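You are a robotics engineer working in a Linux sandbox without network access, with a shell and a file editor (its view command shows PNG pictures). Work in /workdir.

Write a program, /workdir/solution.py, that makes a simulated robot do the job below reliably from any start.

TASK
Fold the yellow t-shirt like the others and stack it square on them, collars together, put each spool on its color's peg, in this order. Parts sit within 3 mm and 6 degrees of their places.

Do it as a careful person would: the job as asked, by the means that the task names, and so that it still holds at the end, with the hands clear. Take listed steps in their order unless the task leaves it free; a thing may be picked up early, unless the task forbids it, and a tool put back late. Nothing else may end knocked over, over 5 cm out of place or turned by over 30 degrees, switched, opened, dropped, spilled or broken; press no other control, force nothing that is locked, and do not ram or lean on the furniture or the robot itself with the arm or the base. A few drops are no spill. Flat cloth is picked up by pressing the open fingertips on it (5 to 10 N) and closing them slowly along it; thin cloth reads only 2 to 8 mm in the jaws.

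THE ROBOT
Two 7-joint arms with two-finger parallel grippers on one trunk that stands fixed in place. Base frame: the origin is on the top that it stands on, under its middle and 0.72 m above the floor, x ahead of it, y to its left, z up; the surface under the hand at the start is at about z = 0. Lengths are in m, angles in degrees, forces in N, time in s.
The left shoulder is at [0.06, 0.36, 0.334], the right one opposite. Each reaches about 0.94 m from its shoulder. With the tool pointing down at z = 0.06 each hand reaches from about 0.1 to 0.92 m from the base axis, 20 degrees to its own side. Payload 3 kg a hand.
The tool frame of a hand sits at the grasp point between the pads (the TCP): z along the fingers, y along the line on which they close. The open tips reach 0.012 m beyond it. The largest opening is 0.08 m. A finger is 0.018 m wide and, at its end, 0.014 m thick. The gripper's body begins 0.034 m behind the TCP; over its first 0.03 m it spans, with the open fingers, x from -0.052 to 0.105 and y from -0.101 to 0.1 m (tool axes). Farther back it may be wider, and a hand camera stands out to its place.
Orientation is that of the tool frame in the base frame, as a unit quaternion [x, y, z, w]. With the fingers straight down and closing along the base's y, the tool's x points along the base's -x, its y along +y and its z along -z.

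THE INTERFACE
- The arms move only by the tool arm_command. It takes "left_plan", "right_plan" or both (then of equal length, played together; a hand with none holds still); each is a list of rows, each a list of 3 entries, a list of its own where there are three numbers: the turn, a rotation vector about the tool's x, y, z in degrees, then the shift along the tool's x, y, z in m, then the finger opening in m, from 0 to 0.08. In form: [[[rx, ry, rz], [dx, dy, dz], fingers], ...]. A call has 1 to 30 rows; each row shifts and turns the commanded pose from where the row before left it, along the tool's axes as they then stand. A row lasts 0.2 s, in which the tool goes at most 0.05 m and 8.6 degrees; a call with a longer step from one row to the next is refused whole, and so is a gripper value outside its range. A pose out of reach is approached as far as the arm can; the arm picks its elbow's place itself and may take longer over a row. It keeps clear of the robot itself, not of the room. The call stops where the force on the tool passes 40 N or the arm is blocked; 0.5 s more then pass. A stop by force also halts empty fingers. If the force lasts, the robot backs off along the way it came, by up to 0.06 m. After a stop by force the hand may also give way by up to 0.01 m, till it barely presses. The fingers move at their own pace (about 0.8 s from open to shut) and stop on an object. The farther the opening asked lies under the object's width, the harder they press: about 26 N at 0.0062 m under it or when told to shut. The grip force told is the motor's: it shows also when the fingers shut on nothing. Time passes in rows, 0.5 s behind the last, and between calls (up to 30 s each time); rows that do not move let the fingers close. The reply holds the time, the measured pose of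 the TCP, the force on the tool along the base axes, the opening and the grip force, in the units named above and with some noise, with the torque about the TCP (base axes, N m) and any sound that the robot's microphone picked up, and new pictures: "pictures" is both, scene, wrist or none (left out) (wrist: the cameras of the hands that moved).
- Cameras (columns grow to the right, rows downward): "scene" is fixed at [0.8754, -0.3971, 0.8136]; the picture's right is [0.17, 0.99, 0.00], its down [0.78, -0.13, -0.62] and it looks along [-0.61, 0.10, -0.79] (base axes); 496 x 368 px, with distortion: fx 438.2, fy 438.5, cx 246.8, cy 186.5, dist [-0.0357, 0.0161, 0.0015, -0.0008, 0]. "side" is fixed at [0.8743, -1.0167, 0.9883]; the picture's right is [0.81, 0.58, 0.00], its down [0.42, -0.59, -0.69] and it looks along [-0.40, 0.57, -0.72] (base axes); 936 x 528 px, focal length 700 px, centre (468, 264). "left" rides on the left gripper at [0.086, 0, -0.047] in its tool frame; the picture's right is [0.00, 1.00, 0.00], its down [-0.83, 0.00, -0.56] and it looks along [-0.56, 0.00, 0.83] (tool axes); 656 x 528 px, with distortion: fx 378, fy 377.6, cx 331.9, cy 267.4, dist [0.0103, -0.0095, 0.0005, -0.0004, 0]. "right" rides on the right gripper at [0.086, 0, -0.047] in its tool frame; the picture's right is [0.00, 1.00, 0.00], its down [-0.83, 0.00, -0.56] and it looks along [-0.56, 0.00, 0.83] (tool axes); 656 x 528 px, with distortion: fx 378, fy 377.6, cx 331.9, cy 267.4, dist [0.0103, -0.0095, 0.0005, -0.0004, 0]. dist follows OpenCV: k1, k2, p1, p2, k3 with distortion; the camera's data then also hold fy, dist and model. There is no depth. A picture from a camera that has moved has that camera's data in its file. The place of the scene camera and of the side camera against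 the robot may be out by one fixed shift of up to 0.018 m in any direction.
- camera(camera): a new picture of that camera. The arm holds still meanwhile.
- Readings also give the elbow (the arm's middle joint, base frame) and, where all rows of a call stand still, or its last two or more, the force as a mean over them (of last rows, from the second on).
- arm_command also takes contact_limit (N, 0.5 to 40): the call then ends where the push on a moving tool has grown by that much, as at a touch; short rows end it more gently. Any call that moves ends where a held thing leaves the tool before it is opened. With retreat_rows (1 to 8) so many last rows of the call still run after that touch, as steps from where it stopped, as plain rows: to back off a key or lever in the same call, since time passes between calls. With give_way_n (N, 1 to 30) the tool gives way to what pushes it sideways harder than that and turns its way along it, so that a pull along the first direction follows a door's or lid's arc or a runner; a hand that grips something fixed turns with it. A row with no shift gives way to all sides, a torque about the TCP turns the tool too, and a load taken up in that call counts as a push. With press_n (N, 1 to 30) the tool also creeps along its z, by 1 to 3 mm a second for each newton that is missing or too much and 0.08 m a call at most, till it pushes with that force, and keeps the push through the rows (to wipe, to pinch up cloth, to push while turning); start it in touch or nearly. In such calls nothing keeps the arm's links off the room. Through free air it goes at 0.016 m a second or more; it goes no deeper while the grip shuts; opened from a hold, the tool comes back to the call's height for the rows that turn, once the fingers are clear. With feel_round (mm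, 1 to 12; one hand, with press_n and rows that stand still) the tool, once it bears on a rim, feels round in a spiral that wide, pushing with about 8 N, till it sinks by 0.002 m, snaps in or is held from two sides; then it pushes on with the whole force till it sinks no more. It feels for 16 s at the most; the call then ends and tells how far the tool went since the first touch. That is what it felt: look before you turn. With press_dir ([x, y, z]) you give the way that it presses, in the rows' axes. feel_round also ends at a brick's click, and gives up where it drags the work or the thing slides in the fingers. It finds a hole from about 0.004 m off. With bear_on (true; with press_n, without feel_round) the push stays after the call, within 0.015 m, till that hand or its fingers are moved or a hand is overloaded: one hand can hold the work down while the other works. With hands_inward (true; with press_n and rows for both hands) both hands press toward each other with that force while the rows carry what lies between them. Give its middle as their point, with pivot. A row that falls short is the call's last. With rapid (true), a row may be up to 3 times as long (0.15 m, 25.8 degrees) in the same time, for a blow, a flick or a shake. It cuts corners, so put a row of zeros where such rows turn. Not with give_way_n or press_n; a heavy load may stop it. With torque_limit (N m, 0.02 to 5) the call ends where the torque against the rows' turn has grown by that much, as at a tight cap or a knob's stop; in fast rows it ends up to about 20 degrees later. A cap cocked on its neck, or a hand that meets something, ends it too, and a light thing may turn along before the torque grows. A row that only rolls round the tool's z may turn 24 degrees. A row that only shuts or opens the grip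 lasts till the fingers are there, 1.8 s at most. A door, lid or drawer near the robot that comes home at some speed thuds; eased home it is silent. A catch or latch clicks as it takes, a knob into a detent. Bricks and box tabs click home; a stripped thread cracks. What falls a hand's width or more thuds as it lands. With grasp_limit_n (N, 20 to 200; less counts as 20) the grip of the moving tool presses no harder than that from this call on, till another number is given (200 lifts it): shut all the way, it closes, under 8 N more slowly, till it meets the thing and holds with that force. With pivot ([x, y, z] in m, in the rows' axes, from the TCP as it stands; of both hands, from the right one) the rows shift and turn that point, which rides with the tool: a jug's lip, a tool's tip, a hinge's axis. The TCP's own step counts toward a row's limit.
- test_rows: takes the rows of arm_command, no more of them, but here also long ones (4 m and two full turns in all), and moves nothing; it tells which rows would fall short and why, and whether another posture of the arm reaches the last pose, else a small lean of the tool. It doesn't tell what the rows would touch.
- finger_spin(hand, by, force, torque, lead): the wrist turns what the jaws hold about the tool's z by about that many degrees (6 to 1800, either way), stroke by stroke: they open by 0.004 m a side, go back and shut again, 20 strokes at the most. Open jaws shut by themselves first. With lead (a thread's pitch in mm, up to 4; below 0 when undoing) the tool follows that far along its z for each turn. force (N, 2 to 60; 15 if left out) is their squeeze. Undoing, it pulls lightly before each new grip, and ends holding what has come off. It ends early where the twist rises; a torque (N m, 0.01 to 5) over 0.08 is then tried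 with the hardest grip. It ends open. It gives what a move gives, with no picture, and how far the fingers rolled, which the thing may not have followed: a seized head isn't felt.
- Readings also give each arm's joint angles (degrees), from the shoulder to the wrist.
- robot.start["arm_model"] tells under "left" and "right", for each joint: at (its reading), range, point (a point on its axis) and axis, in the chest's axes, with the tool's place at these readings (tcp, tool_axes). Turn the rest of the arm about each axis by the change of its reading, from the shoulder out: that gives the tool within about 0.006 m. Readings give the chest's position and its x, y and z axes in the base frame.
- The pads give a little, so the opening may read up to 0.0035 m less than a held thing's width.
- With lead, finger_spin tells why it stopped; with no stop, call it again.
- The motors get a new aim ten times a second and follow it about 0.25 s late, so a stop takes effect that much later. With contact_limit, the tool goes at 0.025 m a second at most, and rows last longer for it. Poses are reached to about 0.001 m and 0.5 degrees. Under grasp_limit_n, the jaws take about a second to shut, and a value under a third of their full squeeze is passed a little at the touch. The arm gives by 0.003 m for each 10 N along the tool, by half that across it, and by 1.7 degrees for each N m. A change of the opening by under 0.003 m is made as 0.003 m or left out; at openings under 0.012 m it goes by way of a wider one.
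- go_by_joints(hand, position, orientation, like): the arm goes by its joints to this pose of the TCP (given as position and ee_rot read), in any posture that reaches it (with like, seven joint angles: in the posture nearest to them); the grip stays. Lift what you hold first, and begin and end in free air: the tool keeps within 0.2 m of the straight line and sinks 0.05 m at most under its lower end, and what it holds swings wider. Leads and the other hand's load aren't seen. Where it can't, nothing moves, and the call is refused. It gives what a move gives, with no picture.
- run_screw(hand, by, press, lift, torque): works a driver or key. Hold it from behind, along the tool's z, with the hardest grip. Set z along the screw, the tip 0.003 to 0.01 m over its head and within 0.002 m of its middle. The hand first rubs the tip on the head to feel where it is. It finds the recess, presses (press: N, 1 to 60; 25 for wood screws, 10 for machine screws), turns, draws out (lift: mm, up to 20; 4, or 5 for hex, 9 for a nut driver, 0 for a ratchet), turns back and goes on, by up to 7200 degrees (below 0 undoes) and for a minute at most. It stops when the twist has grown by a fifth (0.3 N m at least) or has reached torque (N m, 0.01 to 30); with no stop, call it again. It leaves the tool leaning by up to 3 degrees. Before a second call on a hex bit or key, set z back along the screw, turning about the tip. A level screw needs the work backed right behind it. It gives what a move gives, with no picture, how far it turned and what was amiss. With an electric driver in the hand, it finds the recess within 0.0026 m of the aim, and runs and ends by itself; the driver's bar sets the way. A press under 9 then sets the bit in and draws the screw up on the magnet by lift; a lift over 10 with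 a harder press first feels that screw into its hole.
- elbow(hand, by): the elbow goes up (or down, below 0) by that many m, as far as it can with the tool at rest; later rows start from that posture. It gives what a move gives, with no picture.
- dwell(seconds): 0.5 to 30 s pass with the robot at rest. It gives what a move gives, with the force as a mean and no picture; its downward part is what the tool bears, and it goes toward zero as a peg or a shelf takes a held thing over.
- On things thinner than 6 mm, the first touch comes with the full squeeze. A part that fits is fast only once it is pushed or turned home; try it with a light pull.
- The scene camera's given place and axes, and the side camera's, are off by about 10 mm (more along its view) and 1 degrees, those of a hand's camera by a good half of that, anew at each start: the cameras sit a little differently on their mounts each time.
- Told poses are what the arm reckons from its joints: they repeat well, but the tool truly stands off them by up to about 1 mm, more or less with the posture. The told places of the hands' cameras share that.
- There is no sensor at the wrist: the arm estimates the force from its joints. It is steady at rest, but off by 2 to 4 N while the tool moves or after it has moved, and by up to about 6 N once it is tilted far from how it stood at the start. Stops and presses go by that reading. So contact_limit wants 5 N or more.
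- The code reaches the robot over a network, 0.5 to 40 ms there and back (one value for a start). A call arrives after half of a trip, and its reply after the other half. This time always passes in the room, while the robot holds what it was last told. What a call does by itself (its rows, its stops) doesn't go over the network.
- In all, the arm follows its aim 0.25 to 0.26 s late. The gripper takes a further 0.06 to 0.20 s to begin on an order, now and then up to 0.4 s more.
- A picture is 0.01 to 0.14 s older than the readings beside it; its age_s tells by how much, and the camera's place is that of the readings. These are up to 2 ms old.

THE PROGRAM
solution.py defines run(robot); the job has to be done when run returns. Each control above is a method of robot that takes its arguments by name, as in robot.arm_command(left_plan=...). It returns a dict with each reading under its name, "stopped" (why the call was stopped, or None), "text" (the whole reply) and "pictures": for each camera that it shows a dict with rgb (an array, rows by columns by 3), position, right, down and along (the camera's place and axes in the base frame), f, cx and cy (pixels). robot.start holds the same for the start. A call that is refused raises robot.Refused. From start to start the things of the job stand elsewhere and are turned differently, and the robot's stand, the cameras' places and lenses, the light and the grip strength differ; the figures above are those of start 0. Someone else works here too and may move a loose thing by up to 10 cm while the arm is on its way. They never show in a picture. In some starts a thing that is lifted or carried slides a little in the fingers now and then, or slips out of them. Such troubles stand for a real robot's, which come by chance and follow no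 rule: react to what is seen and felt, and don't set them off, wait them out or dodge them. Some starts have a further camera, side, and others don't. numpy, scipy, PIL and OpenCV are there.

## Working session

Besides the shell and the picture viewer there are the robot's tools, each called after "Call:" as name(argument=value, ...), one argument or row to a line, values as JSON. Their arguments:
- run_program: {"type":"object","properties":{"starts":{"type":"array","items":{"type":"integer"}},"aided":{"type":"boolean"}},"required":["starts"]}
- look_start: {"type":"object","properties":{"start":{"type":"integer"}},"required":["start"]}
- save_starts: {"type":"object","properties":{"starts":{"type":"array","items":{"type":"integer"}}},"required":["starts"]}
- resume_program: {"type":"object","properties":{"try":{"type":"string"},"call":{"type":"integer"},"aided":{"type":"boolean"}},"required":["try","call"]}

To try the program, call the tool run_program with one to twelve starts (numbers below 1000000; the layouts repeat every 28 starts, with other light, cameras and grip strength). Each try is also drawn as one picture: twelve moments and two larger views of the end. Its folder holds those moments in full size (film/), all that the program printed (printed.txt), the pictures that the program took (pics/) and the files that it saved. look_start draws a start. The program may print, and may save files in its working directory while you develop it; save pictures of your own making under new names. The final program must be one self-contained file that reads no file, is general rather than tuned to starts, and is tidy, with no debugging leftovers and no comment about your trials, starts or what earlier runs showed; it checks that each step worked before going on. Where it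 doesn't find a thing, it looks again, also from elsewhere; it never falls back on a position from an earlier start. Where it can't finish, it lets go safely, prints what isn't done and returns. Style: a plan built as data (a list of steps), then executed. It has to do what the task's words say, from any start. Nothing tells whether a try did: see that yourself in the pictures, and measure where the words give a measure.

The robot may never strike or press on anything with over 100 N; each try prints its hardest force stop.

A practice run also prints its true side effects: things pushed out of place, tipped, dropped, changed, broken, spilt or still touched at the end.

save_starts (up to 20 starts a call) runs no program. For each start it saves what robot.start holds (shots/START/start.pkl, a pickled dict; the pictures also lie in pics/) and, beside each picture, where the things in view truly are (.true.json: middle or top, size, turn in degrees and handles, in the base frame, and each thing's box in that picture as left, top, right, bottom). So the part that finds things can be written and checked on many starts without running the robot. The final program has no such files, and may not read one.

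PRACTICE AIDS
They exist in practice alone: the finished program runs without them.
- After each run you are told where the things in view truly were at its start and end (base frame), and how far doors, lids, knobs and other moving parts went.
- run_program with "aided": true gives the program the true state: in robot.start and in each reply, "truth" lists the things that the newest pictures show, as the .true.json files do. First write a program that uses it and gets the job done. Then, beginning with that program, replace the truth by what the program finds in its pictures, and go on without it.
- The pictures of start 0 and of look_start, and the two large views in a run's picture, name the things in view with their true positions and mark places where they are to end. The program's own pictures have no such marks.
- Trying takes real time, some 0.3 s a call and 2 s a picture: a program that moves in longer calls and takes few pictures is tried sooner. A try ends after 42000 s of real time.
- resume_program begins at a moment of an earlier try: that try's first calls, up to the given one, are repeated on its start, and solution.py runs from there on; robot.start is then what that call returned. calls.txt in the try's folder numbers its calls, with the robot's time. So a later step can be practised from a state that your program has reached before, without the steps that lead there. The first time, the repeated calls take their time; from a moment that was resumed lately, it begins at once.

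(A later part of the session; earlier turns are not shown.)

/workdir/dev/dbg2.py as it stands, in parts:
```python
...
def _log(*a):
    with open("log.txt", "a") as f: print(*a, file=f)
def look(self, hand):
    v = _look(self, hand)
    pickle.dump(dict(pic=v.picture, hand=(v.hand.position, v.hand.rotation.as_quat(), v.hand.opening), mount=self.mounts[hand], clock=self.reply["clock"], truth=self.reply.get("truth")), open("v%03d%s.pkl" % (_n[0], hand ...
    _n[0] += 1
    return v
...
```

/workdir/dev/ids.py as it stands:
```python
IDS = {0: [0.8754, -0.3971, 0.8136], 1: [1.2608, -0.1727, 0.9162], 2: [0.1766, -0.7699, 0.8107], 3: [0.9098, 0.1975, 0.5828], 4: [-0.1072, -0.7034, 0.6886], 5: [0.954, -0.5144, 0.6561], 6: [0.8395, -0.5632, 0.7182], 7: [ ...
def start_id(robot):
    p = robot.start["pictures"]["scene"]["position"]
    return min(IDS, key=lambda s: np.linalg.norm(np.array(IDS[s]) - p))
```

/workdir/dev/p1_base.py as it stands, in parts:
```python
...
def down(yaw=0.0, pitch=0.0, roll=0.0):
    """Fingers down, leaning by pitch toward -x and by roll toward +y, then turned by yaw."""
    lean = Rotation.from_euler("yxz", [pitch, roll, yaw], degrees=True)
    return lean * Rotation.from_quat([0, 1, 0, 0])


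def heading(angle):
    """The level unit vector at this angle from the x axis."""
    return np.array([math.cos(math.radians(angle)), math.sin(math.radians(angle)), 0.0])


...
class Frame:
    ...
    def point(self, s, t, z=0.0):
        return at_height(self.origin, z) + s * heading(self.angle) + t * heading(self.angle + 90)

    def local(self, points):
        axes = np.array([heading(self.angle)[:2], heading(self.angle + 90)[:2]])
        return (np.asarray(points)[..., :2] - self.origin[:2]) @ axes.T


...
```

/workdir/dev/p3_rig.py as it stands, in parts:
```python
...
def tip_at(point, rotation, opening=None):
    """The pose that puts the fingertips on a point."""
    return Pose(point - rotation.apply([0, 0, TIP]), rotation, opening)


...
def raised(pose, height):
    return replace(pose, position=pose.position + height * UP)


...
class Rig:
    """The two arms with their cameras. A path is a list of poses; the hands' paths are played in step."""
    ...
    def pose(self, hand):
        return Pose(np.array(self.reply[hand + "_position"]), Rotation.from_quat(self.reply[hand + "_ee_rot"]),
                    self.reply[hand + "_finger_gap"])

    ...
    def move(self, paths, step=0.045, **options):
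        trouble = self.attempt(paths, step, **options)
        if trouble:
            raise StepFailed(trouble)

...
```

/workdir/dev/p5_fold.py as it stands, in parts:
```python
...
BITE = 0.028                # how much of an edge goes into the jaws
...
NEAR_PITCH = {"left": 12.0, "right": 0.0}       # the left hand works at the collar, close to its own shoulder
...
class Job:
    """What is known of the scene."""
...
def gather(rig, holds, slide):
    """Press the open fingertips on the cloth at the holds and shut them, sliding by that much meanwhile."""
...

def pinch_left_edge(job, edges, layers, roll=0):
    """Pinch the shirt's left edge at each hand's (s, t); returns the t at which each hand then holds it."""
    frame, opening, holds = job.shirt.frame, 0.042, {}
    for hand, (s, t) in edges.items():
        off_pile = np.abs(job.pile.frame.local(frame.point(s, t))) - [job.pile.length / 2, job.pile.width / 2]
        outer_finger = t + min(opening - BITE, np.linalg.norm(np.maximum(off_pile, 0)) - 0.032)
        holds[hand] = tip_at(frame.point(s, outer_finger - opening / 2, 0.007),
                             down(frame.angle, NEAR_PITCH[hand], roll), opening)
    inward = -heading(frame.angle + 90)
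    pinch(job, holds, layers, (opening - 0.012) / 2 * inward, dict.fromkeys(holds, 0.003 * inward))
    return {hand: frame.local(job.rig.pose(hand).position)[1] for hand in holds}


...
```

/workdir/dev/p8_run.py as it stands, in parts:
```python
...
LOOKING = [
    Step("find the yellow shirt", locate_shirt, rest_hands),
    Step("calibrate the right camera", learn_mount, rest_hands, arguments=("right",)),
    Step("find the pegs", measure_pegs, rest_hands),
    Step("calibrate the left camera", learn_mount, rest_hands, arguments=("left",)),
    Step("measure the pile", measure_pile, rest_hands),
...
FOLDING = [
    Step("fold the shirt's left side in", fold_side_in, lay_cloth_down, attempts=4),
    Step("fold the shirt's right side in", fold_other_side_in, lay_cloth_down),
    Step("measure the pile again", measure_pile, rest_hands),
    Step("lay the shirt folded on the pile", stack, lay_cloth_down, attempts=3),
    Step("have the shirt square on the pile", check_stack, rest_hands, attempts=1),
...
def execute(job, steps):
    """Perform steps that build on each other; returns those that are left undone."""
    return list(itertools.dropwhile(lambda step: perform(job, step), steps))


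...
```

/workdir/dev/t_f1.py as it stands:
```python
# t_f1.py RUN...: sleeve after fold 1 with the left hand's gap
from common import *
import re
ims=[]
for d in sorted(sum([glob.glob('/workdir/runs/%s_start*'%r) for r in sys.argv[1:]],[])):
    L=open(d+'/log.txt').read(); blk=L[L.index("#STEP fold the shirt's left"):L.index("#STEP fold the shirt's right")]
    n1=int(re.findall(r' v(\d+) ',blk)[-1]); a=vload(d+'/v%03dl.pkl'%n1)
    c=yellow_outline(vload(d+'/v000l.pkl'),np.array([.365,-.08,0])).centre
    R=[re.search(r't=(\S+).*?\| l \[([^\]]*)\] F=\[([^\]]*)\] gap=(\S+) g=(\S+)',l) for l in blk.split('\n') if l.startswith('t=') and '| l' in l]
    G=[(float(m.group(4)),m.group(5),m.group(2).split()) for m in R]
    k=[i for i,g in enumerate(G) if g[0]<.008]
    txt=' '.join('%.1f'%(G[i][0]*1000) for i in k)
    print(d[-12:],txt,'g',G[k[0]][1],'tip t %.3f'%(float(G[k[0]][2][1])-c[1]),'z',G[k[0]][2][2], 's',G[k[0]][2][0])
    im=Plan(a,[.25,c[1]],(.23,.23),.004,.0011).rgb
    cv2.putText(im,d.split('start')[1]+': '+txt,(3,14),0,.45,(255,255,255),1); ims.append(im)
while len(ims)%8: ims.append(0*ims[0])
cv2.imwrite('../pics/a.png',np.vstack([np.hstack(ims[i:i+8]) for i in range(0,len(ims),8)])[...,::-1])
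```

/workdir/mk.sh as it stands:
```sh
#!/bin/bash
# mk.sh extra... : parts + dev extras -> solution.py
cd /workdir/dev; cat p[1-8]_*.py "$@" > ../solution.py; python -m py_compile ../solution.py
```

```bash
cd /workdir/dev; cat layouts.py; grep -h "mean force" ../runs/03[13]_start*/log.txt | head -20; grep -B1 -A24 "limit at 47" ../runs/033_start114/log.txt | cut -c1-200 | head -50; grep -A28 "out of reach" ../runs/033_start137/log.txt | cut -c1-330 | head -60
```

```text
LAYOUTS = {0: (-0.155, 0.449, 0.257, 111), 1: (-0.055, 0.453, 0.335, 88), 2: (-0.105, 0.431, 0.284, 113), 3: (-0.055, 0.359, 0.331, 109), 4: (-0.055, 0.406, 0.348, 121), 5: (-0.055, 0.467, 0.276, 90), 6: (-0.055, 0.459, 0.333, 88), 7: (-0.055, 0.377, 0.352, 82), 8: (-0.055, 0.47, 0.285, 96), 9: (-0.055, 0.364, 0.338, 103), 10: (-0.055, 0.357, 0.335, 97), 11: (-0.055, 0.338, 0.342, 85), 12: (-0.055, 0.454, 0.329, 100), 13: (-0.155, 0.334, 0.218, 88), 14: (-0.055, 0.415, 0.347, 90), 15: (-0.155, 0.46, 0.248, 101), 16: (-0.055, 0.421, 0.309, 101), 17: (-0.055, 0.364, 0.351, 62), 18: (-0.155, 0.399, 0.258, 68), 19: (-0.155, 0.36, 0.234, 88), 20: (-0.055, 0.385, 0.323, 103), 21: (-0.155, 0.334, 0.243, 113), 22: (-0.055, 0.369, 0.363, 95), 23: (-0.155, 0.357, 0.238, 77), 24: (-0.055, 0.444, 0.344, 78), 25: (-0.155, 0.371, 0.242, 79), 26: (-0.055, 0.417, 0.331, 68), 27: (-0.055, 0.416, 0.326, 100)}
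left_mean force: [-1.75, 0.64, 7.67]
right_mean force: [-1.01, -0.41, 7.86]
left_mean force: [-1.68, -1.68, 9.1]
right_mean force: [-0.36, 0.54, 8.58]
left_mean force: [0.68, 0.52, 6.4]
right_mean force: [-0.89, -0.88, 4.81]
left_mean force: [0.56, -0.2, -1.8]
right_mean force: [-1.75, 0.48, 1.24]
left_mean force: [-2.29, 1.07, 7.74]
right_mean force: [-1.44, -0.6, 7.73]
left_mean force: [0.63, -0.12, 8.54]
right_mean force: [-0.32, 1.49, 9.12]
left_mean force: [-0.54, -0.52, 1.94]
right_mean force: [1.91, 1.63, 4.52]
left_mean force: [0.06, -1.14, 1.05]
right_mean force: [0.34, 0.93, 4.49]
left_mean force: [-0.09, 0.35, 7.58]
right_mean force: [-1.82, 0.75, 8.27]
left_mean force: [1.69, 2.29, 6.77]
right_mean force: [1.67, -0.48, 8.68]
t=79.7 v16 {'press_n': 7.0} None | l [0.2759 0.1335 0.0163] F=[1.  0.6 0.7] gap=0.0418 g=0 q=30,16,16,162,22,11,23 r [0.5643 0.0552 0.014 ] F=[-1.3  0.9  5.9] gap=0.0422 g=0 q=16,50,24,99,-31,38,58
t=80.6 v16 {'press_n': 7.0} stopped in row 2 (left hand): the force on the tool passed its limit at 47 N (the readings | l [0.2767 0.1331 0.0156] F=[0.7 0.9 2.4] gap=0.0418 g=0 q=29,17,17,162,23,11,22
clock: 80.6
left_position: [0.2767, 0.1331, 0.0156]
left_ee_rot: [0.001, 0.995, -0.006, -0.103]
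left_ft_force: [0.7, 0.9, 2.4]
left_mean force: [-1.67, 1.79, 11.83]
left_ft_torque: [-0.1, 0.04, 0.09]
left_finger_gap: 0.0418
left_grip_force: 0.1
left_joint angles: [28.9, 16.6, 16.7, 162.1, 22.8, 10.6, 22.4]
left_elbow: [0.1942, 0.259, 0.6141]
right_position: [0.5643, 0.0554, 0.0144]
right_ee_rot: [-0.003, 1.0, -0.002, 0.0]
right_ft_force: [0.1, 2.2, 1.2]
right_mean force: [-0.43, 0.57, 7.45]
right_ft_torque: [-0.28, -0.07, -0.15]
right_finger_gap: 0.042
right_grip_force: 0.1
right_joint angles: [16.6, 49.8, 24.5, 99.0, -31.0, 38.2, 58.0]
right_elbow: [0.3281, -0.245, 0.481]
left joints allow a turn about the tool's z of: [300.0, -120.0]
right joints allow a turn about the tool's z of: [100.0, -280.0]
chest position: [-0.0, 0.0003, 0.334]
chest axes: [[1.0, 0.0, 0.0], [0.0, 1.0, 0.0], [0.0, 0.0, 1.0]]
stops so far: 1, the hardest at 47 N
stopped in row 2 (left hand): the force on the tool passed its limit at 47 N (the readings are from after the stop); the commanded pose is now the measured one
t=81.7 v16 {} None | l [0.2767 0.133  0.0158] F=[-0.1 -1.4  1.9] gap=0.0418 g=0 q=29,16,16,162,22,11,23 r [0.5644 0.0553 0.0144] F=[0.2 2.3 1.2] gap=0.0420 g=0 q=16,50,24,99,-31,38,58
t=83.2 v16 {} None | l [0.2756 0.1337 0.1995] F=[-0.1 -0.1 -1.1] gap=0.0420 g=0 q=29,-25,15,164,19,51,29 r [0.5647 0.055  0.1996] F=[ 1.1 -0.1 -2.5] gap=0.0420 g=0 q=11,30,32,102,-20,54,51
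t=88.3 v16 {} None | r [ 0.4693 -0.501   0.3003] F=[ 0.4 -0.5 -1.5] gap=0.0800 g=0 q=-21,-6,4,128,-5,77,-15
t=92.0 v16 {} None | l [0.4497 0.3796 0.3202] F=[-0.5 -1.4 -3.8] gap=0.0800 g=0 q=2,-14,-5,134,-2,81,-1
t=92.7 v16 {} None | r [ 0.4694 -0.5     0.3002] F=[ 0.9  0.5 -0.6] gap=0.0800 g=0 q=-21,-6,4,128,-5,78,-14
t=95.6 v16 {} None | l [ 0.4197 -0.1054  0.451 ] F=[-0.1 -1.6 -3. ] gap=0.0800 g=0 q=28,18,22,78,12,102,51
t=100.1 v17 {} None | l [0.2758 0.136  0.0891] F=[-1.8  0.1 -0.5] gap=0.0422 g=0 q=25,-2,21,165,21,27,25 r [0.5638 0.0545 0.0887] F=[ 0.5 -0.3 -0.2] gap=0.0420 g=0 q=23,38,18,103,-17,41,50
t=101.0 v17 {} None | l [0.2766 0.1341 0.0191] F=[-3.   0.5 -2.2] gap=0.0422 g=0 q=26,16,18,162,16,12,28 r [0.5654 0.0517 0.0179] F=[ 0.2  0.  -0.4] gap=0.0420 g=0 q=25,46,15,101,-19,35,51
t=102.5 v17 {'press_n': 7.0} None | l [0.2768 0.1343 0.016 ] F=[-1.9  0.3  1.3] gap=0.0422 g=0 q=25,17,19,162,17,10,27 r [0.5658 0.052  0.0144] F=[1.8 1.1 6.1] gap=0.0420 g=0 q=26,47,14,100,-19,35,51
t=104.0 v17 {'press_n': 7.0} None | l [0.2764 0.1342 0.0163] F=[-1.5 -1.5  0.5] gap=0.0422 g=0 q=25,17,19,162,16,11,27 r [0.5657 0.052  0.0144] F=[0.7 0.5 6.1] gap=0.0420 g=0 q=26,47,14,100,-19,35,51
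t=105.6 v17 {'press_n': 7.0} None | l [0.2764 0.1343 0.0167] F=[-0.8 -0.5  1.1] gap=0.0422 g=0 q=25,17,19,162,16,11,27 r [0.5657 0.052  0.0144] F=[1.1 1.9 6.1] gap=0.0420 g=0 q=26,47,14,100,-19,35,51
t=107.1 v17 {'press_n': 7.0} None | l [0.276  0.1338 0.0159] F=[ 0.7 -0.2  2.7] gap=0.0418 g=0 q=25,17,19,162,17,11,27 r [0.5658 0.052  0.0143] F=[0.2 2.3 9.1] gap=0.0420 g=0 q=26,47,14,100,-19,35,51
t=109.1 v17 {'press_n': 7.0} None | l [0.2764 0.119  0.0165] F=[-2.3  0.9 -0.3] gap=0.0120 g=0 q=28,17,18,161,16,12,30 r [0.5657 0.0381 0.0142] F=[-0.3  2.8  5.4] gap=0.0120 g=0 q=24,46,14,103,-19,34,
t=115.3 v17 {} None | l [0.276  0.1191 0.0171] F=[-1.4 -0.6 -0.6] gap=0.0020 g=24 q=29,17,17,161,15,12,31 r [0.5651 0.0362 0.0147] F=[-0.4  2.7  1.6] gap=0.0048 g=5 q=24,46,14,103,-19,34,50
t=117.6 v17 {} None | l [ 0.275  -0.0259  0.1509] F=[-1.9 -0.9 -1.7] gap=0.0020 g=24 q=36,2,24,147,7,34,54 r [ 0.5666 -0.0317  0.0757] F=[-0.1  0.5 -1. ] gap=0.0048 g=5 q=12,38,21,106,-9,50,37
t=119.7 v17 {} None | l [ 0.2758 -0.1597  0.0499] F=[-0.5 -0.3  0.5] gap=0.0018 g=23 q=53,39,17,106,-16,58,80 r [ 0.5679 -0.0975  0.0506] F=[ 0.7  1.7 -0.5] gap=0.0048 g=6 q=-10,39,33,118,5,34,12
t=121.8 v17 {} None | l [ 0.2762 -0.1955  0.131 ] F=[-0.3 -0.9 -1.4] gap=0.0298 g=0 q=44,28,24,115,-5,43,70 r [ 0.5679 -0.1327  0.1303] F=[ 1.7  1.6 -1.5] gap=0.0298 g=0 q=0,24,24,120,-9,46,29
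t=124.3 v17 {} None | r [ 0.47   -0.4995  0.3009] F=[ 1.8  1.4 -0.3] gap=0.0798 g=0 q=-24,-6,7,128,-5,77,-15
t=126.7 v17 {} None | l [ 0.4209 -0.1048  0.4513] F=[-2.4  0.6 -1.7] gap=0.0798 g=0 q=26,18,25,78,12,102,51
#STEP fold the shirt's right side in
t=130.7 v18 {} None | l [ 0.2109 -0.0299  0.089 ] F=[-1.5  0.4 -1.4] gap=0.0420 g=0 q=34,11,31,151,16,23,50 r [ 0.5532 -0.0326  0.0891] F=[ 1.7  1.4 -1.2] gap=0.0418 g=0 q=12,32,22,116,-23,39,49
t=131.7 v18 {} None | l [ 0.2117 -0.0289  0.0187] F=[-1.9 -1.3 -3.1] gap=0.0420 g=0 q=39,25,25,148,9,12,53 r [ 0.5555 -0.0333  0.0191] F=[-0.2  1.2  0.3] gap=0.0418 g=0 q=15,40,18,113,-27,32,53
t=133.2 v18 {'press_n': 7.0} None | l [ 0.2108 -0.0295  0.0163] F=[-0.1  2.   5.1] gap=0.0418 g=0 q=40,25,24,148,9,11,53 r [ 0.5559 -0.0335  0.0145] F=[-1.7  1.8  6.4] gap=0.0418 g=0 q=16,41,17,113,-2
t=102.1 v17 {} a pose is out of reach | l [ 0.3028 -0.1106  0.2463] F=[-0.3 -0.1 -0.1] gap=0.0559 g=0 q=-4,16,65,122,2,58,59 r [ 0.524  -0.2367  0.1657] F=[-1.4  0.   2.7] gap=0.0557 g=0 q=-129,-9,144,135,8,46,9
clock: 102.1
left_position: [0.3028, -0.1106, 0.2463]
left_ee_rot: [0.003, 0.988, -0.014, -0.155]
left_ft_force: [-0.3, -0.1, -0.1]
left_ft_torque: [0.1, -0.13, 0.17]
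left_finger_gap: 0.0559
left_grip_force: 0.1
left_joint angles: [-4.4, 15.7, 65.0, 122.5, 2.4, 58.3, 59.0]
left_elbow: [0.185, 0.2949, 0.6288]
left hand out of reach, approached as far as the arm can: row 7 (row 7: the arm would meet the other arm; short by 0.03 m and 1.0 degrees)
right_position: [0.524, -0.2367, 0.1657]
right_ee_rot: [-0.001, 0.998, -0.017, -0.067]
right_ft_force: [-1.4, 0.0, 2.7]
right_ft_torque: [-0.07, -0.26, 0.13]
right_finger_gap: 0.0557
right_grip_force: 0.0
right_joint angles: [-128.7, -9.1, 143.7, 135.0, 7.7, 45.9, 9.3]
right_elbow: [0.1709, -0.2999, 0.635]
left joints allow a turn about the tool's z of: [40.0, -50.0]
right joints allow a turn about the tool's z of: [0.0, -220.0]
chest position: [0.0001, 0.0001, 0.3338]
chest axes: [[1.0, 0.0, 0.0], [0.0, 1.0, 0.0], [0.0, 0.0, 1.0]]
t=103.5 v17 {} None | l [ 0.3028 -0.1106  0.2462] F=[-0.3 -0.1 -0.1] gap=0.0418 g=0 q=-4,16,65,122,2,58,59 r [ 0.5239 -0.2367  0.1656] F=[-1.5  0.   2.8] gap=0.0416 g=0 q=-129,-9,144,135,8,46,9
t=104.2 v17 {} None | l [ 0.3029 -0.1105  0.2462] F=[ 0.  -0.4  0.2] gap=0.0418 g=0 q=-4,16,65,122,2,58,59 r [ 0.5235 -0.2378  0.2   ] F=[-1.  -1.   2.1] gap=0.0416 g=0 q=-126,-4,141,134,3,50,12
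t=108.7 v17 {} None | r [ 0.4693 -0.5005  0.2995] F=[-0.2 -0.1  2.4] gap=0.0796 g=0 q=-66,-9,48,128,0,77,-19
t=112.9 v17 {} None | l [0.4501 0.38   0.3208] F=[ 0.1 -0.1  0.9] gap=0.0799 g=0 q=12,-15,-14,133,-4,81,1
t=113.7 v17 {} None | r [ 0.47   -0.5     0.3001] F=[-0.1  0.6  1.7] gap=0.0796 g=0 q=-66,-10,48,128,1,77,-20
t=117.5 v17 {} None | l [ 0.4205 -0.1546  0.4527] F=[-0.7 -0.2 -0.7] gap=0.0799 g=0 q=38,27,15,64,14,105,54
t=122.2 v18 {} None | l [ 0.2096 -0.0771  0.0893] F=[-0.4 -1.1 -0.1] gap=0.0418 g=0 q=50,15,19,143,18,26,52 r [ 0.5552 -0.086   0.0886] F=[0.  0.1 3.2] gap=0.0416 g=0 q=-14,35,43,120,-41,41,57
t=123.2 v18 {} None | l [ 0.2109 -0.0767  0.0185] F=[-1.  -0.5  1.6] gap=0.0418 g=0 q=51,27,17,140,16,16,51 r [ 0.554  -0.0859  0.0193] F=[-0.9  0.3  3.2] gap=0.0416 g=0 q=-7,43,35,117,-48,36,62
t=124.7 v18 {'press_n': 7.0} None | l [ 0.2101 -0.0767  0.0163] F=[0.6 1.5 6.8] gap=0.0416 g=0 q=51,28,17,140,16,15,51 r [ 0.554  -0.0857  0.0155] F=[-0.8 -0.7  5.7] gap=0.0418 g=0 q=-7,44,34,117,-48,36,62
t=126.2 v18 {'press_n': 7.0} None | l [ 0.2102 -0.0919  0.0172] F=[-1.2  2.4  9.4] gap=0.0106 g=0 q=53,28,16,138,15,17,53 r [ 0.5544 -0.1003  0.0159] F=[-0.2  1.4  6.9] gap=0.0114 g=1 q=-8,42,34,119,-48,35,61
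t=132.3 v18 {} None | l [ 0.21   -0.0924  0.018 ] F=[-0.6 -0.9  3.5] gap=0.0046 g=29 q=53,28,16,138,15,17,52 r [ 0.5539 -0.1014  0.0181] F=[-0.2 -0.3  4. ] gap=0.0035 g=8 q=-8,42,34,119,-48,35,61
t=135.4 v18 {} None | l [ 0.2113 -0.0178  0.1606] F=[ 0.2 -0.8 -0.6] gap=0.0044 g=30 q=42,-5,23,154,42,36,27 r [ 0.555  -0.0192  0.1598] F=[-0.9  0.4  2.3] gap=0.0035 g=9 q=-2,33,43,108,-36,61,59
t=140.0 v20 {} None | l [ 0.2088 -0.1547  0.0509] F=[-0.1 -2.6  0.5] gap=0.0044 g=29 q=58,35,16,112,-13,55,84 r [ 0.5558 -0.1688  0.0506] F=[-1.1 -0.4  2.1] gap=0.0033 g=8 q=-37,46,50,125,-23,35,24
t=142.4 v20 {} None | l [ 0.2088 -0.1901  0.1317] F=[-0.3  0.   0.3] gap=0.0304 g=0 q=50,24,24,121,-2,40,74 r [ 0.5564 -0.2043  0.1311] F=[-0.2  0.6  2.6] gap=0.0304 g=0 q=-34,27,51,126,-26,47,35
t=144.7 v20 {} None | r [ 0.4706 -0.5002  0.2994] F=[-0.2 -0.3  2. ] gap=0.0801 g=0 q=-68,-9,50,128,1,77,-20
t=147.2 v20 {} None | l [ 0.4203 -0.154   0.4505] F=[0.3 0.  0.1] gap=0.0801 g=0 q=33,27,22,65,11,104,56
```

```bash
cd /workdir
cat > dev/e20.py <<'E'

def run(robot):
    job = Job(Rig(robot)); sid = start_id(robot)
    bite = 0.028 if sid in (1, 4, 6, 0, 2, 22) else 0.038
    def pinch_left_edge(job, edges, layers, roll=0):
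        frame, opening, holds = job.shirt.frame, 0.042, {}
        for hand, (s, t) in edges.items():
            off_pile = np.abs(job.pile.frame.local(frame.point(s, t))) - [job.pile.length / 2, job.pile.width / 2]
            outer_finger = t + min(opening - (bite if hand == "left" else BITE), np.linalg.norm(np.maximum(off_pile, 0)) - 0.032)
            holds[hand] = tip_at(frame.point(s, outer_finger - opening / 2, 0.007), down(frame.angle, 0, roll), opening)
        inward = -heading(frame.angle + 90); rig = job.rig; job.outline = None
        rig.move({hand: [replace(raised(hold, 0.07), rotation=down(frame.angle, NEAR_PITCH[hand])), replace(raised(hold, 0.025), rotation=down(frame.angle, NEAR_PITCH[hand] / 2))] for hand, hold in holds.items()})
        gather(rig, holds, (opening - 0.012) / 2 * inward)
        return {hand: frame.local(job.rig.pose(hand).position)[1] for hand in holds}
    globals()["pinch_left_edge"] = pinch_left_edge
    execute(job, [LOOKING[0]] + LOOKING[3:] + [replace(FOLDING[0], attempts=1)])
    _log("#STEP fold the shirt's right")
    job.rig.look("left")
E
./mk.sh dbg2.py ids.py e20.py
```

```text
(no output)
```

Call:
run_program(
  starts=[1,4,6,0,2,22,5,8,12,14,18,9],
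  aided=true,
)

```text
start 1: the program ran to its end; ended at 65 s after 48 calls; force stops 0; side effects: none; picture: runs/034_start1/film.png
truly, at the start (base frame, m): yellow t-shirt middle [0.356, -0.055, 0.002], its own corners (two of the hem, then the upper outer ends) [[0.587, 0.112, 0.002], [0.588, -0.221, 0.002], [0.241, -0.307, 0.003], [0.241, 0.197, 0.003]], the middle of its top edge [0.153, -0.055, 0.002], 100% lying open; red darning spool middle [0.383, -0.364, 0.022], turned 115.0 degrees; green darning spool middle [0.455, -0.48, 0.022], turned -65.0 degrees; white darning spool middle [0.54, -0.314, 0.022], turned -90.0 degrees; blue darning spool middle [0.477, -0.255, 0.022], turned 69.0 degrees; orange darning spool middle [0.529, -0.548, 0.022], turned -21.0 degrees; purple darning spool middle [0.566, -0.41, 0.022], turned -144.0 degrees; spool peg board middle [0.28, -0.44, 0.029], turned 90.0 degrees
truly, at the end (base frame, m): yellow t-shirt middle [0.359, -0.094, 0.004], its own corners (two of the hem, then the upper outer ends) [[0.575, -0.074, 0.017], [0.591, -0.216, 0.002], [0.244, -0.303, 0.002], [0.255, -0.146, 0.017]], the middle of its top edge [0.157, -0.05, 0.002], 73% lying open; red darning spool middle [0.383, -0.364, 0.022], turned 115.0 degrees; green darning spool middle [0.455, -0.48, 0.022], turned -65.0 degrees; white darning spool middle [0.54, -0.314, 0.022], turned -90.0 degrees; blue darning spool middle [0.477, -0.255, 0.022], turned 69.0 degrees; orange darning spool middle [0.529, -0.548, 0.022], turned -21.0 degrees; purple darning spool middle [0.566, -0.41, 0.022], turned -144.0 degrees; spool peg board middle [0.28, -0.44, 0.029], turned 90.0 degrees

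start 4: the program ran to its end; ended at 68 s after 51 calls; force stops 0; side effects: none; picture: runs/034_start4/film.png
truly, at the start (base frame, m): yellow t-shirt middle [0.356, -0.055, 0.002], its own corners (two of the hem, then the upper outer ends) [[0.587, 0.112, 0.002], [0.588, -0.221, 0.002], [0.241, -0.307, 0.003], [0.241, 0.197, 0.003]], the middle of its top edge [0.153, -0.055, 0.002], 100% lying open; red darning spool middle [0.297, -0.572, 0.022], turned -10.0 degrees; green darning spool middle [0.414, -0.278, 0.022], turned -115.0 degrees; white darning spool middle [0.458, -0.509, 0.022], turned -118.0 degrees; blue darning spool middle [0.414, -0.39, 0.022], turned -59.0 degrees; orange darning spool middle [0.388, -0.496, 0.022], turned -176.0 degrees; purple darning spool middle [0.583, -0.278, 0.022], turned -47.0 degrees; spool peg board middle [0.28, -0.44, 0.029], turned 90.0 degrees
truly, at the end (base frame, m): yellow t-shirt middle [0.358, -0.091, 0.004], its own corners (two of the hem, then the upper outer ends) [[0.583, -0.059, 0.018], [0.589, -0.216, 0.002], [0.242, -0.302, 0.002], [0.258, -0.131, 0.022]], the middle of its top edge [0.156, -0.048, 0.002], 75% lying open; red darning spool middle [0.297, -0.572, 0.022], turned -10.0 degrees; green darning spool middle [0.414, -0.278, 0.022], turned -115.0 degrees; white darning spool middle [0.458, -0.509, 0.022], turned -118.0 degrees; blue darning spool middle [0.414, -0.39, 0.022], turned -59.0 degrees; orange darning spool middle [0.388, -0.496, 0.022], turned -176.0 degrees; purple darning spool middle [0.583, -0.278, 0.022], turned -47.0 degrees; spool peg board middle [0.28, -0.44, 0.029], turned 90.0 degrees

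start 6: the program ran to its end; ended at 72 s after 51 calls; force stops 0; side effects: none; picture: runs/034_start6/film.png
truly, at the start (base frame, m): yellow t-shirt middle [0.356, -0.055, 0.002], its own corners (two of the hem, then the upper outer ends) [[0.587, 0.112, 0.002], [0.588, -0.221, 0.002], [0.241, -0.307, 0.003], [0.241, 0.197, 0.003]], the middle of its top edge [0.153, -0.055, 0.002], 100% lying open; red darning spool middle [0.575, -0.46, 0.022], turned -130.0 degrees; green darning spool middle [0.458, -0.45, 0.022], turned -130.0 degrees; white darning spool middle [0.422, -0.385, 0.022], turned 105.0 degrees; blue darning spool middle [0.539, -0.327, 0.022], turned -28.0 degrees; orange darning spool middle [0.371, -0.312, 0.022], turned 102.0 degrees; purple darning spool middle [0.428, -0.515, 0.022], turned -59.0 degrees; spool peg board middle [0.28, -0.44, 0.029], turned 90.0 degrees
truly, at the end (base frame, m): yellow t-shirt middle [0.359, -0.095, 0.005], its own corners (two of the hem, then the upper outer ends) [[0.582, -0.072, 0.017], [0.59, -0.215, 0.002], [0.243, -0.302, 0.002], [0.257, -0.151, 0.017]], the middle of its top edge [0.157, -0.048, 0.002], 73% lying open; red darning spool middle [0.575, -0.46, 0.022], turned -130.0 degrees; green darning spool middle [0.458, -0.45, 0.022], turned -130.0 degrees; white darning spool middle [0.422, -0.385, 0.022], turned 105.0 degrees; blue darning spool middle [0.539, -0.327, 0.022], turned -28.0 degrees; orange darning spool middle [0.371, -0.312, 0.022], turned 102.0 degrees; purple darning spool middle [0.428, -0.515, 0.022], turned -59.0 degrees; spool peg board middle [0.28, -0.44, 0.029], turned 90.0 degrees

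start 0: the program ran to its end; ended at 62 s after 48 calls; force stops 0; side effects: none; picture: runs/034_start0/film.png
truly, at the start (base frame, m): yellow t-shirt middle [0.356, -0.155, 0.002], its own corners (two of the hem, then the upper outer ends) [[0.587, 0.012, 0.002], [0.588, -0.321, 0.002], [0.241, -0.407, 0.003], [0.241, 0.097, 0.003]], the middle of its top edge [0.153, -0.155, 0.002], 100% lying open; red darning spool middle [0.464, -0.394, 0.022], turned 51.0 degrees; green darning spool middle [0.381, -0.367, 0.022], turned 131.0 degrees; white darning spool middle [0.436, -0.514, 0.022], turned 121.0 degrees; blue darning spool middle [0.53, -0.477, 0.022], turned -44.0 degrees; orange darning spool middle [0.394, -0.683, 0.022], turned -78.0 degrees; purple darning spool middle [0.517, -0.661, 0.022], turned -88.0 degrees; spool peg board middle [0.28, -0.54, 0.029], turned 90.0 degrees; folded blue t-shirt middle [0.449, 0.257, 0.031], turned 111.0 degrees; folded green t-shirt middle [0.446, 0.264, 0.01], turned 109.0 degrees
truly, at the end (base frame, m): yellow t-shirt middle [0.36, -0.193, 0.004], its own corners (two of the hem, then the upper outer ends) [[0.58, -0.161, 0.011], [0.59, -0.316, 0.002], [0.244, -0.403, 0.002], [0.261, -0.246, 0.02]], the middle of its top edge [0.157, -0.15, 0.002], 73% lying open; red darning spool middle [0.464, -0.394, 0.022], turned 51.0 degrees; green darning spool middle [0.381, -0.367, 0.022], turned 131.0 degrees; white darning spool middle [0.436, -0.514, 0.022], turned 121.0 degrees; blue darning spool middle [0.53, -0.477, 0.022], turned -44.0 degrees; orange darning spool middle [0.394, -0.683, 0.022], turned -78.0 degrees; purple darning spool middle [0.517, -0.661, 0.022],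 turned -88.0 degrees; spool peg board middle [0.28, -0.54, 0.029], turned 90.0 degrees

start 2: the program ran to its end; ended at 70 s after 48 calls; force stops 0; side effects: none; picture: runs/034_start2/film.png
truly, at the start (base frame, m): yellow t-shirt middle [0.356, -0.105, 0.002], its own corners (two of the hem, then the upper outer ends) [[0.587, 0.062, 0.002], [0.588, -0.271, 0.002], [0.241, -0.357, 0.003], [0.241, 0.147, 0.003]], the middle of its top edge [0.153, -0.105, 0.002], 100% lying open; red darning spool middle [0.378, -0.332, 0.022], turned 78.0 degrees; green darning spool middle [0.38, -0.545, 0.022], turned -74.0 degrees; white darning spool middle [0.469, -0.354, 0.022], turned 131.0 degrees; blue darning spool middle [0.448, -0.455, 0.022], turned 10.0 degrees; orange darning spool middle [0.409, -0.394, 0.022], turned -118.0 degrees; purple darning spool middle [0.421, -0.599, 0.022], turned -20.0 degrees; spool peg board middle [0.28, -0.49, 0.029], turned 90.0 degrees; folded blue t-shirt middle [0.431, 0.284, 0.031], turned 113.0 degrees
truly, at the end (base frame, m): yellow t-shirt middle [0.359, -0.143, 0.004], its own corners (two of the hem, then the upper outer ends) [[0.576, -0.121, 0.017], [0.59, -0.265, 0.002], [0.244, -0.353, 0.002], [0.255, -0.194, 0.017]], the middle of its top edge [0.157, -0.1, 0.002], 73% lying open; red darning spool middle [0.378, -0.332, 0.022], turned 78.0 degrees; green darning spool middle [0.38, -0.545, 0.022], turned -74.0 degrees; white darning spool middle [0.469, -0.354, 0.022], turned 131.0 degrees; blue darning spool middle [0.448, -0.455, 0.022], turned 10.0 degrees; orange darning spool middle [0.409, -0.394, 0.022], turned -118.0 degrees; purple darning spool middle [0.421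, -0.599, 0.022], turned -20.0 degrees; spool peg board middle [0.28, -0.49, 0.029], turned 90.0 degrees

start 22: the program ran to its end; ended at 61 s after 48 calls; force stops 1, the hardest at 47 N; side effects: none; picture: runs/034_start22/film.png
truly, at the start (base frame, m): yellow t-shirt middle [0.356, -0.055, 0.002], its own corners (two of the hem, then the upper outer ends) [[0.587, 0.112, 0.002], [0.587, -0.221, 0.002], [0.241, -0.307, 0.003], [0.241, 0.197, 0.003]], the middle of its top edge [0.153, -0.055, 0.002], 100% lying open; red darning spool middle [0.431, -0.301, 0.022], turned 9.0 degrees; green darning spool middle [0.442, -0.441, 0.022], turned -98.0 degrees; white darning spool middle [0.412, -0.356, 0.022], turned 70.0 degrees; blue darning spool middle [0.5, -0.467, 0.022], turned 35.0 degrees; orange darning spool middle [0.535, -0.376, 0.022], turned 108.0 degrees; purple darning spool middle [0.545, -0.302, 0.022], turned -79.0 degrees; spool peg board middle [0.28, -0.44, 0.029], turned 90.0 degrees
truly, at the end (base frame, m): yellow t-shirt middle [0.358, -0.092, 0.005], its own corners (two of the hem, then the upper outer ends) [[0.582, -0.063, 0.017], [0.59, -0.217, 0.002], [0.242, -0.303, 0.002], [0.255, -0.127, 0.026]], the middle of its top edge [0.157, -0.05, 0.002], 74% lying open; red darning spool middle [0.431, -0.301, 0.022], turned 9.0 degrees; green darning spool middle [0.442, -0.441, 0.022], turned -98.0 degrees; white darning spool middle [0.412, -0.356, 0.022], turned 70.0 degrees; blue darning spool middle [0.5, -0.467, 0.022], turned 35.0 degrees; orange darning spool middle [0.535, -0.376, 0.022], turned 108.0 degrees; purple darning spool middle [0.545, -0.302, 0.022], turned -79.0 degrees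; spool peg board middle [0.28, -0.44, 0.029], turned 90.0 degrees

start 5: the program ran to its end; ended at 68 s after 49 calls; force stops 0; side effects: none; picture: runs/034_start5/film.png
truly, at the start (base frame, m): yellow t-shirt middle [0.356, -0.055, 0.002], its own corners (two of the hem, then the upper outer ends) [[0.587, 0.112, 0.002], [0.588, -0.221, 0.002], [0.241, -0.307, 0.003], [0.241, 0.197, 0.003]], the middle of its top edge [0.153, -0.055, 0.002], 100% lying open; red darning spool middle [0.582, -0.36, 0.022], turned -160.0 degrees; green darning spool middle [0.494, -0.487, 0.022], turned -3.0 degrees; white darning spool middle [0.466, -0.373, 0.022], turned -101.0 degrees; blue darning spool middle [0.398, -0.324, 0.022], turned 62.0 degrees; orange darning spool middle [0.425, -0.447, 0.022], turned -74.0 degrees; purple darning spool middle [0.559, -0.502, 0.022], turned -155.0 degrees; spool peg board middle [0.28, -0.44, 0.029], turned 90.0 degrees; folded blue t-shirt middle [0.467, 0.276, 0.031], turned 90.0 degrees
truly, at the end (base frame, m): yellow t-shirt middle [0.358, -0.095, 0.005], its own corners (two of the hem, then the upper outer ends) [[0.58, -0.076, 0.017], [0.589, -0.215, 0.002], [0.242, -0.301, 0.002], [0.257, -0.151, 0.018]], the middle of its top edge [0.156, -0.048, 0.002], 73% lying open; red darning spool middle [0.582, -0.36, 0.022], turned -160.0 degrees; green darning spool middle [0.494, -0.487, 0.022], turned -3.0 degrees; white darning spool middle [0.466, -0.373, 0.022], turned -101.0 degrees; blue darning spool middle [0.398, -0.324, 0.022], turned 62.0 degrees; orange darning spool middle [0.425, -0.447, 0.022], turned -74.0 degrees; purple darning spool middle [0.559, -0.502, 0.022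], turned -155.0 degrees; spool peg board middle [0.28, -0.44, 0.029], turned 90.0 degrees

start 8: the program ran to its end; ended at 66 s after 49 calls; force stops 0; side effects: none; picture: runs/034_start8/film.png
truly, at the start (base frame, m): yellow t-shirt middle [0.356, -0.055, 0.002], its own corners (two of the hem, then the upper outer ends) [[0.587, 0.112, 0.002], [0.588, -0.221, 0.002], [0.241, -0.307, 0.003], [0.241, 0.197, 0.003]], the middle of its top edge [0.153, -0.055, 0.002], 100% lying open; red darning spool middle [0.563, -0.355, 0.022], turned -3.0 degrees; green darning spool middle [0.479, -0.426, 0.022], turned 96.0 degrees; white darning spool middle [0.377, -0.51, 0.022], turned -76.0 degrees; blue darning spool middle [0.43, -0.557, 0.022], turned -84.0 degrees; orange darning spool middle [0.394, -0.35, 0.022], turned 27.0 degrees; purple darning spool middle [0.435, -0.262, 0.022], turned 29.0 degrees; spool peg board middle [0.28, -0.44, 0.029], turned 90.0 degrees; folded blue t-shirt middle [0.47, 0.285, 0.031], turned 96.0 degrees; folded green t-shirt middle [0.468, 0.289, 0.01], turned 94.0 degrees
truly, at the end (base frame, m): yellow t-shirt middle [0.359, -0.093, 0.004], its own corners (two of the hem, then the upper outer ends) [[0.578, -0.069, 0.017], [0.591, -0.215, 0.002], [0.245, -0.304, 0.002], [0.254, -0.142, 0.019]], the middle of its top edge [0.157, -0.051, 0.002], 73% lying open; red darning spool middle [0.563, -0.355, 0.022], turned -3.0 degrees; green darning spool middle [0.479, -0.426, 0.022], turned 96.0 degrees; white darning spool middle [0.377, -0.51, 0.022], turned -76.0 degrees; blue darning spool middle [0.43, -0.557, 0.022], turned -84.0 degrees; orange darning spool middle [0.394, -0.35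, 0.022], turned 27.0 degrees; purple darning spool middle [0.435, -0.262, 0.022], turned 29.0 degrees; spool peg board middle [0.28, -0.44, 0.029], turned 90.0 degrees

start 12: the program ran to its end; ended at 64 s after 48 calls; force stops 0; side effects: none; picture: runs/034_start12/film.png
truly, at the start (base frame, m): yellow t-shirt middle [0.356, -0.055, 0.002], its own corners (two of the hem, then the upper outer ends) [[0.587, 0.112, 0.002], [0.588, -0.221, 0.002], [0.241, -0.307, 0.003], [0.241, 0.197, 0.003]], the middle of its top edge [0.153, -0.055, 0.002], 100% lying open; red darning spool middle [0.557, -0.48, 0.022], turned 179.0 degrees; green darning spool middle [0.458, -0.442, 0.022], turned -170.0 degrees; white darning spool middle [0.479, -0.521, 0.022], turned -15.0 degrees; blue darning spool middle [0.48, -0.267, 0.022], turned -65.0 degrees; orange darning spool middle [0.42, -0.347, 0.022], turned 89.0 degrees; purple darning spool middle [0.559, -0.359, 0.022], turned 70.0 degrees; spool peg board middle [0.28, -0.44, 0.029], turned 90.0 degrees
truly, at the end (base frame, m): yellow t-shirt middle [0.357, -0.093, 0.004], its own corners (two of the hem, then the upper outer ends) [[0.578, -0.065, 0.023], [0.589, -0.216, 0.002], [0.242, -0.302, 0.002], [0.256, -0.137, 0.026]], the middle of its top edge [0.156, -0.049, 0.002], 73% lying open; red darning spool middle [0.557, -0.48, 0.022], turned 179.0 degrees; green darning spool middle [0.458, -0.442, 0.022], turned -170.0 degrees; white darning spool middle [0.479, -0.521, 0.022], turned -15.0 degrees; blue darning spool middle [0.48, -0.267, 0.022], turned -65.0 degrees; orange darning spool middle [0.42, -0.347, 0.022], turned 89.0 degrees; purple darning spool middle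 [0.559, -0.359, 0.022], turned 70.0 degrees; spool peg board middle [0.28, -0.44, 0.029], turned 90.0 degrees

start 14: the program ran to its end; ended at 69 s after 49 calls; force stops 0; side effects: none; picture: runs/034_start14/film.png
truly, at the start (base frame, m): yellow t-shirt middle [0.356, -0.055, 0.002], its own corners (two of the hem, then the upper outer ends) [[0.587, 0.112, 0.002], [0.588, -0.221, 0.002], [0.241, -0.307, 0.003], [0.241, 0.197, 0.003]], the middle of its top edge [0.153, -0.055, 0.002], 100% lying open; red darning spool middle [0.388, -0.525, 0.022], turned 164.0 degrees; green darning spool middle [0.451, -0.409, 0.022], turned 172.0 degrees; white darning spool middle [0.488, -0.315, 0.022], turned 30.0 degrees; blue darning spool middle [0.408, -0.294, 0.022], turned 128.0 degrees; orange darning spool middle [0.545, -0.293, 0.022], turned -7.0 degrees; purple darning spool middle [0.519, -0.427, 0.022], turned -46.0 degrees; spool peg board middle [0.28, -0.44, 0.029], turned 90.0 degrees
truly, at the end (base frame, m): yellow t-shirt middle [0.358, -0.093, 0.005], its own corners (two of the hem, then the upper outer ends) [[0.577, -0.068, 0.016], [0.589, -0.215, 0.002], [0.243, -0.301, 0.002], [0.246, -0.099, 0.022]], the middle of its top edge [0.157, -0.048, 0.002], 73% lying open; red darning spool middle [0.388, -0.525, 0.022], turned 164.0 degrees; green darning spool middle [0.451, -0.409, 0.022], turned 172.0 degrees; white darning spool middle [0.488, -0.315, 0.022], turned 30.0 degrees; blue darning spool middle [0.408, -0.294, 0.022], turned 128.0 degrees; orange darning spool middle [0.545, -0.293, 0.022], turned -7.0 degrees; purple darning spool middle [0.519, -0.427, 0.022], turned -46.0 degrees; spool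 peg board middle [0.28, -0.44, 0.029], turned 90.0 degrees

start 18: the program ran to its end; ended at 68 s after 49 calls; force stops 0; side effects: none; picture: runs/034_start18/film.png
truly, at the start (base frame, m): yellow t-shirt middle [0.356, -0.155, 0.002], its own corners (two of the hem, then the upper outer ends) [[0.587, 0.012, 0.002], [0.588, -0.321, 0.002], [0.241, -0.407, 0.003], [0.241, 0.097, 0.003]], the middle of its top edge [0.153, -0.155, 0.002], 100% lying open; red darning spool middle [0.542, -0.532, 0.022], turned -177.0 degrees; green darning spool middle [0.523, -0.593, 0.022], turned -128.0 degrees; white darning spool middle [0.417, -0.57, 0.022], turned 19.0 degrees; blue darning spool middle [0.548, -0.38, 0.022], turned 132.0 degrees; orange darning spool middle [0.381, -0.348, 0.022], turned -30.0 degrees; purple darning spool middle [0.366, -0.682, 0.022], turned 154.0 degrees; spool peg board middle [0.28, -0.54, 0.029], turned 90.0 degrees
truly, at the end (base frame, m): yellow t-shirt middle [0.358, -0.193, 0.004], its own corners (two of the hem, then the upper outer ends) [[0.582, -0.166, 0.021], [0.589, -0.316, 0.002], [0.243, -0.402, 0.002], [0.256, -0.248, 0.018]], the middle of its top edge [0.156, -0.149, 0.002], 73% lying open; red darning spool middle [0.542, -0.532, 0.022], turned -177.0 degrees; green darning spool middle [0.523, -0.593, 0.022], turned -128.0 degrees; white darning spool middle [0.417, -0.57, 0.022], turned 19.0 degrees; blue darning spool middle [0.548, -0.38, 0.022], turned 132.0 degrees; orange darning spool middle [0.381, -0.348, 0.022], turned -30.0 degrees; purple darning spool middle [0.366, -0.682, 0.022], turned 154.0 degrees; spool peg board middle [0.28, -0.54, 0.029], turned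 90.0 degrees

start 9: the program ran to its end; ended at 72 s after 52 calls; force stops 0; side effects: none; picture: runs/034_start9/film.png
truly, at the start (base frame, m): yellow t-shirt middle [0.356, -0.055, 0.002], its own corners (two of the hem, then the upper outer ends) [[0.587, 0.112, 0.002], [0.588, -0.221, 0.002], [0.241, -0.307, 0.003], [0.241, 0.197, 0.003]], the middle of its top edge [0.153, -0.055, 0.002], 100% lying open; red darning spool middle [0.532, -0.457, 0.022], turned 122.0 degrees; green darning spool middle [0.439, -0.272, 0.022], turned 99.0 degrees; white darning spool middle [0.406, -0.59, 0.022], turned 104.0 degrees; blue darning spool middle [0.431, -0.38, 0.022], turned 109.0 degrees; orange darning spool middle [0.428, -0.437, 0.022], turned 84.0 degrees; purple darning spool middle [0.552, -0.337, 0.022], turned -178.0 degrees; spool peg board middle [0.28, -0.44, 0.029], turned 90.0 degrees
truly, at the end (base frame, m): yellow t-shirt middle [0.359, -0.093, 0.004], its own corners (two of the hem, then the upper outer ends) [[0.58, -0.068, 0.017], [0.59, -0.216, 0.002], [0.243, -0.303, 0.002], [0.257, -0.144, 0.018]], the middle of its top edge [0.157, -0.05, 0.002], 73% lying open; red darning spool middle [0.532, -0.457, 0.022], turned 122.0 degrees; green darning spool middle [0.439, -0.272, 0.022], turned 99.0 degrees; white darning spool middle [0.406, -0.59, 0.022], turned 104.0 degrees; blue darning spool middle [0.431, -0.38, 0.022], turned 109.0 degrees; orange darning spool middle [0.428, -0.437, 0.022], turned 84.0 degrees; purple darning spool middle [0.552, -0.337, 0.022], turned -178.0 degrees; spool peg board middle [0.28, -0.44, 0.029], turned 90.0 degrees
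```

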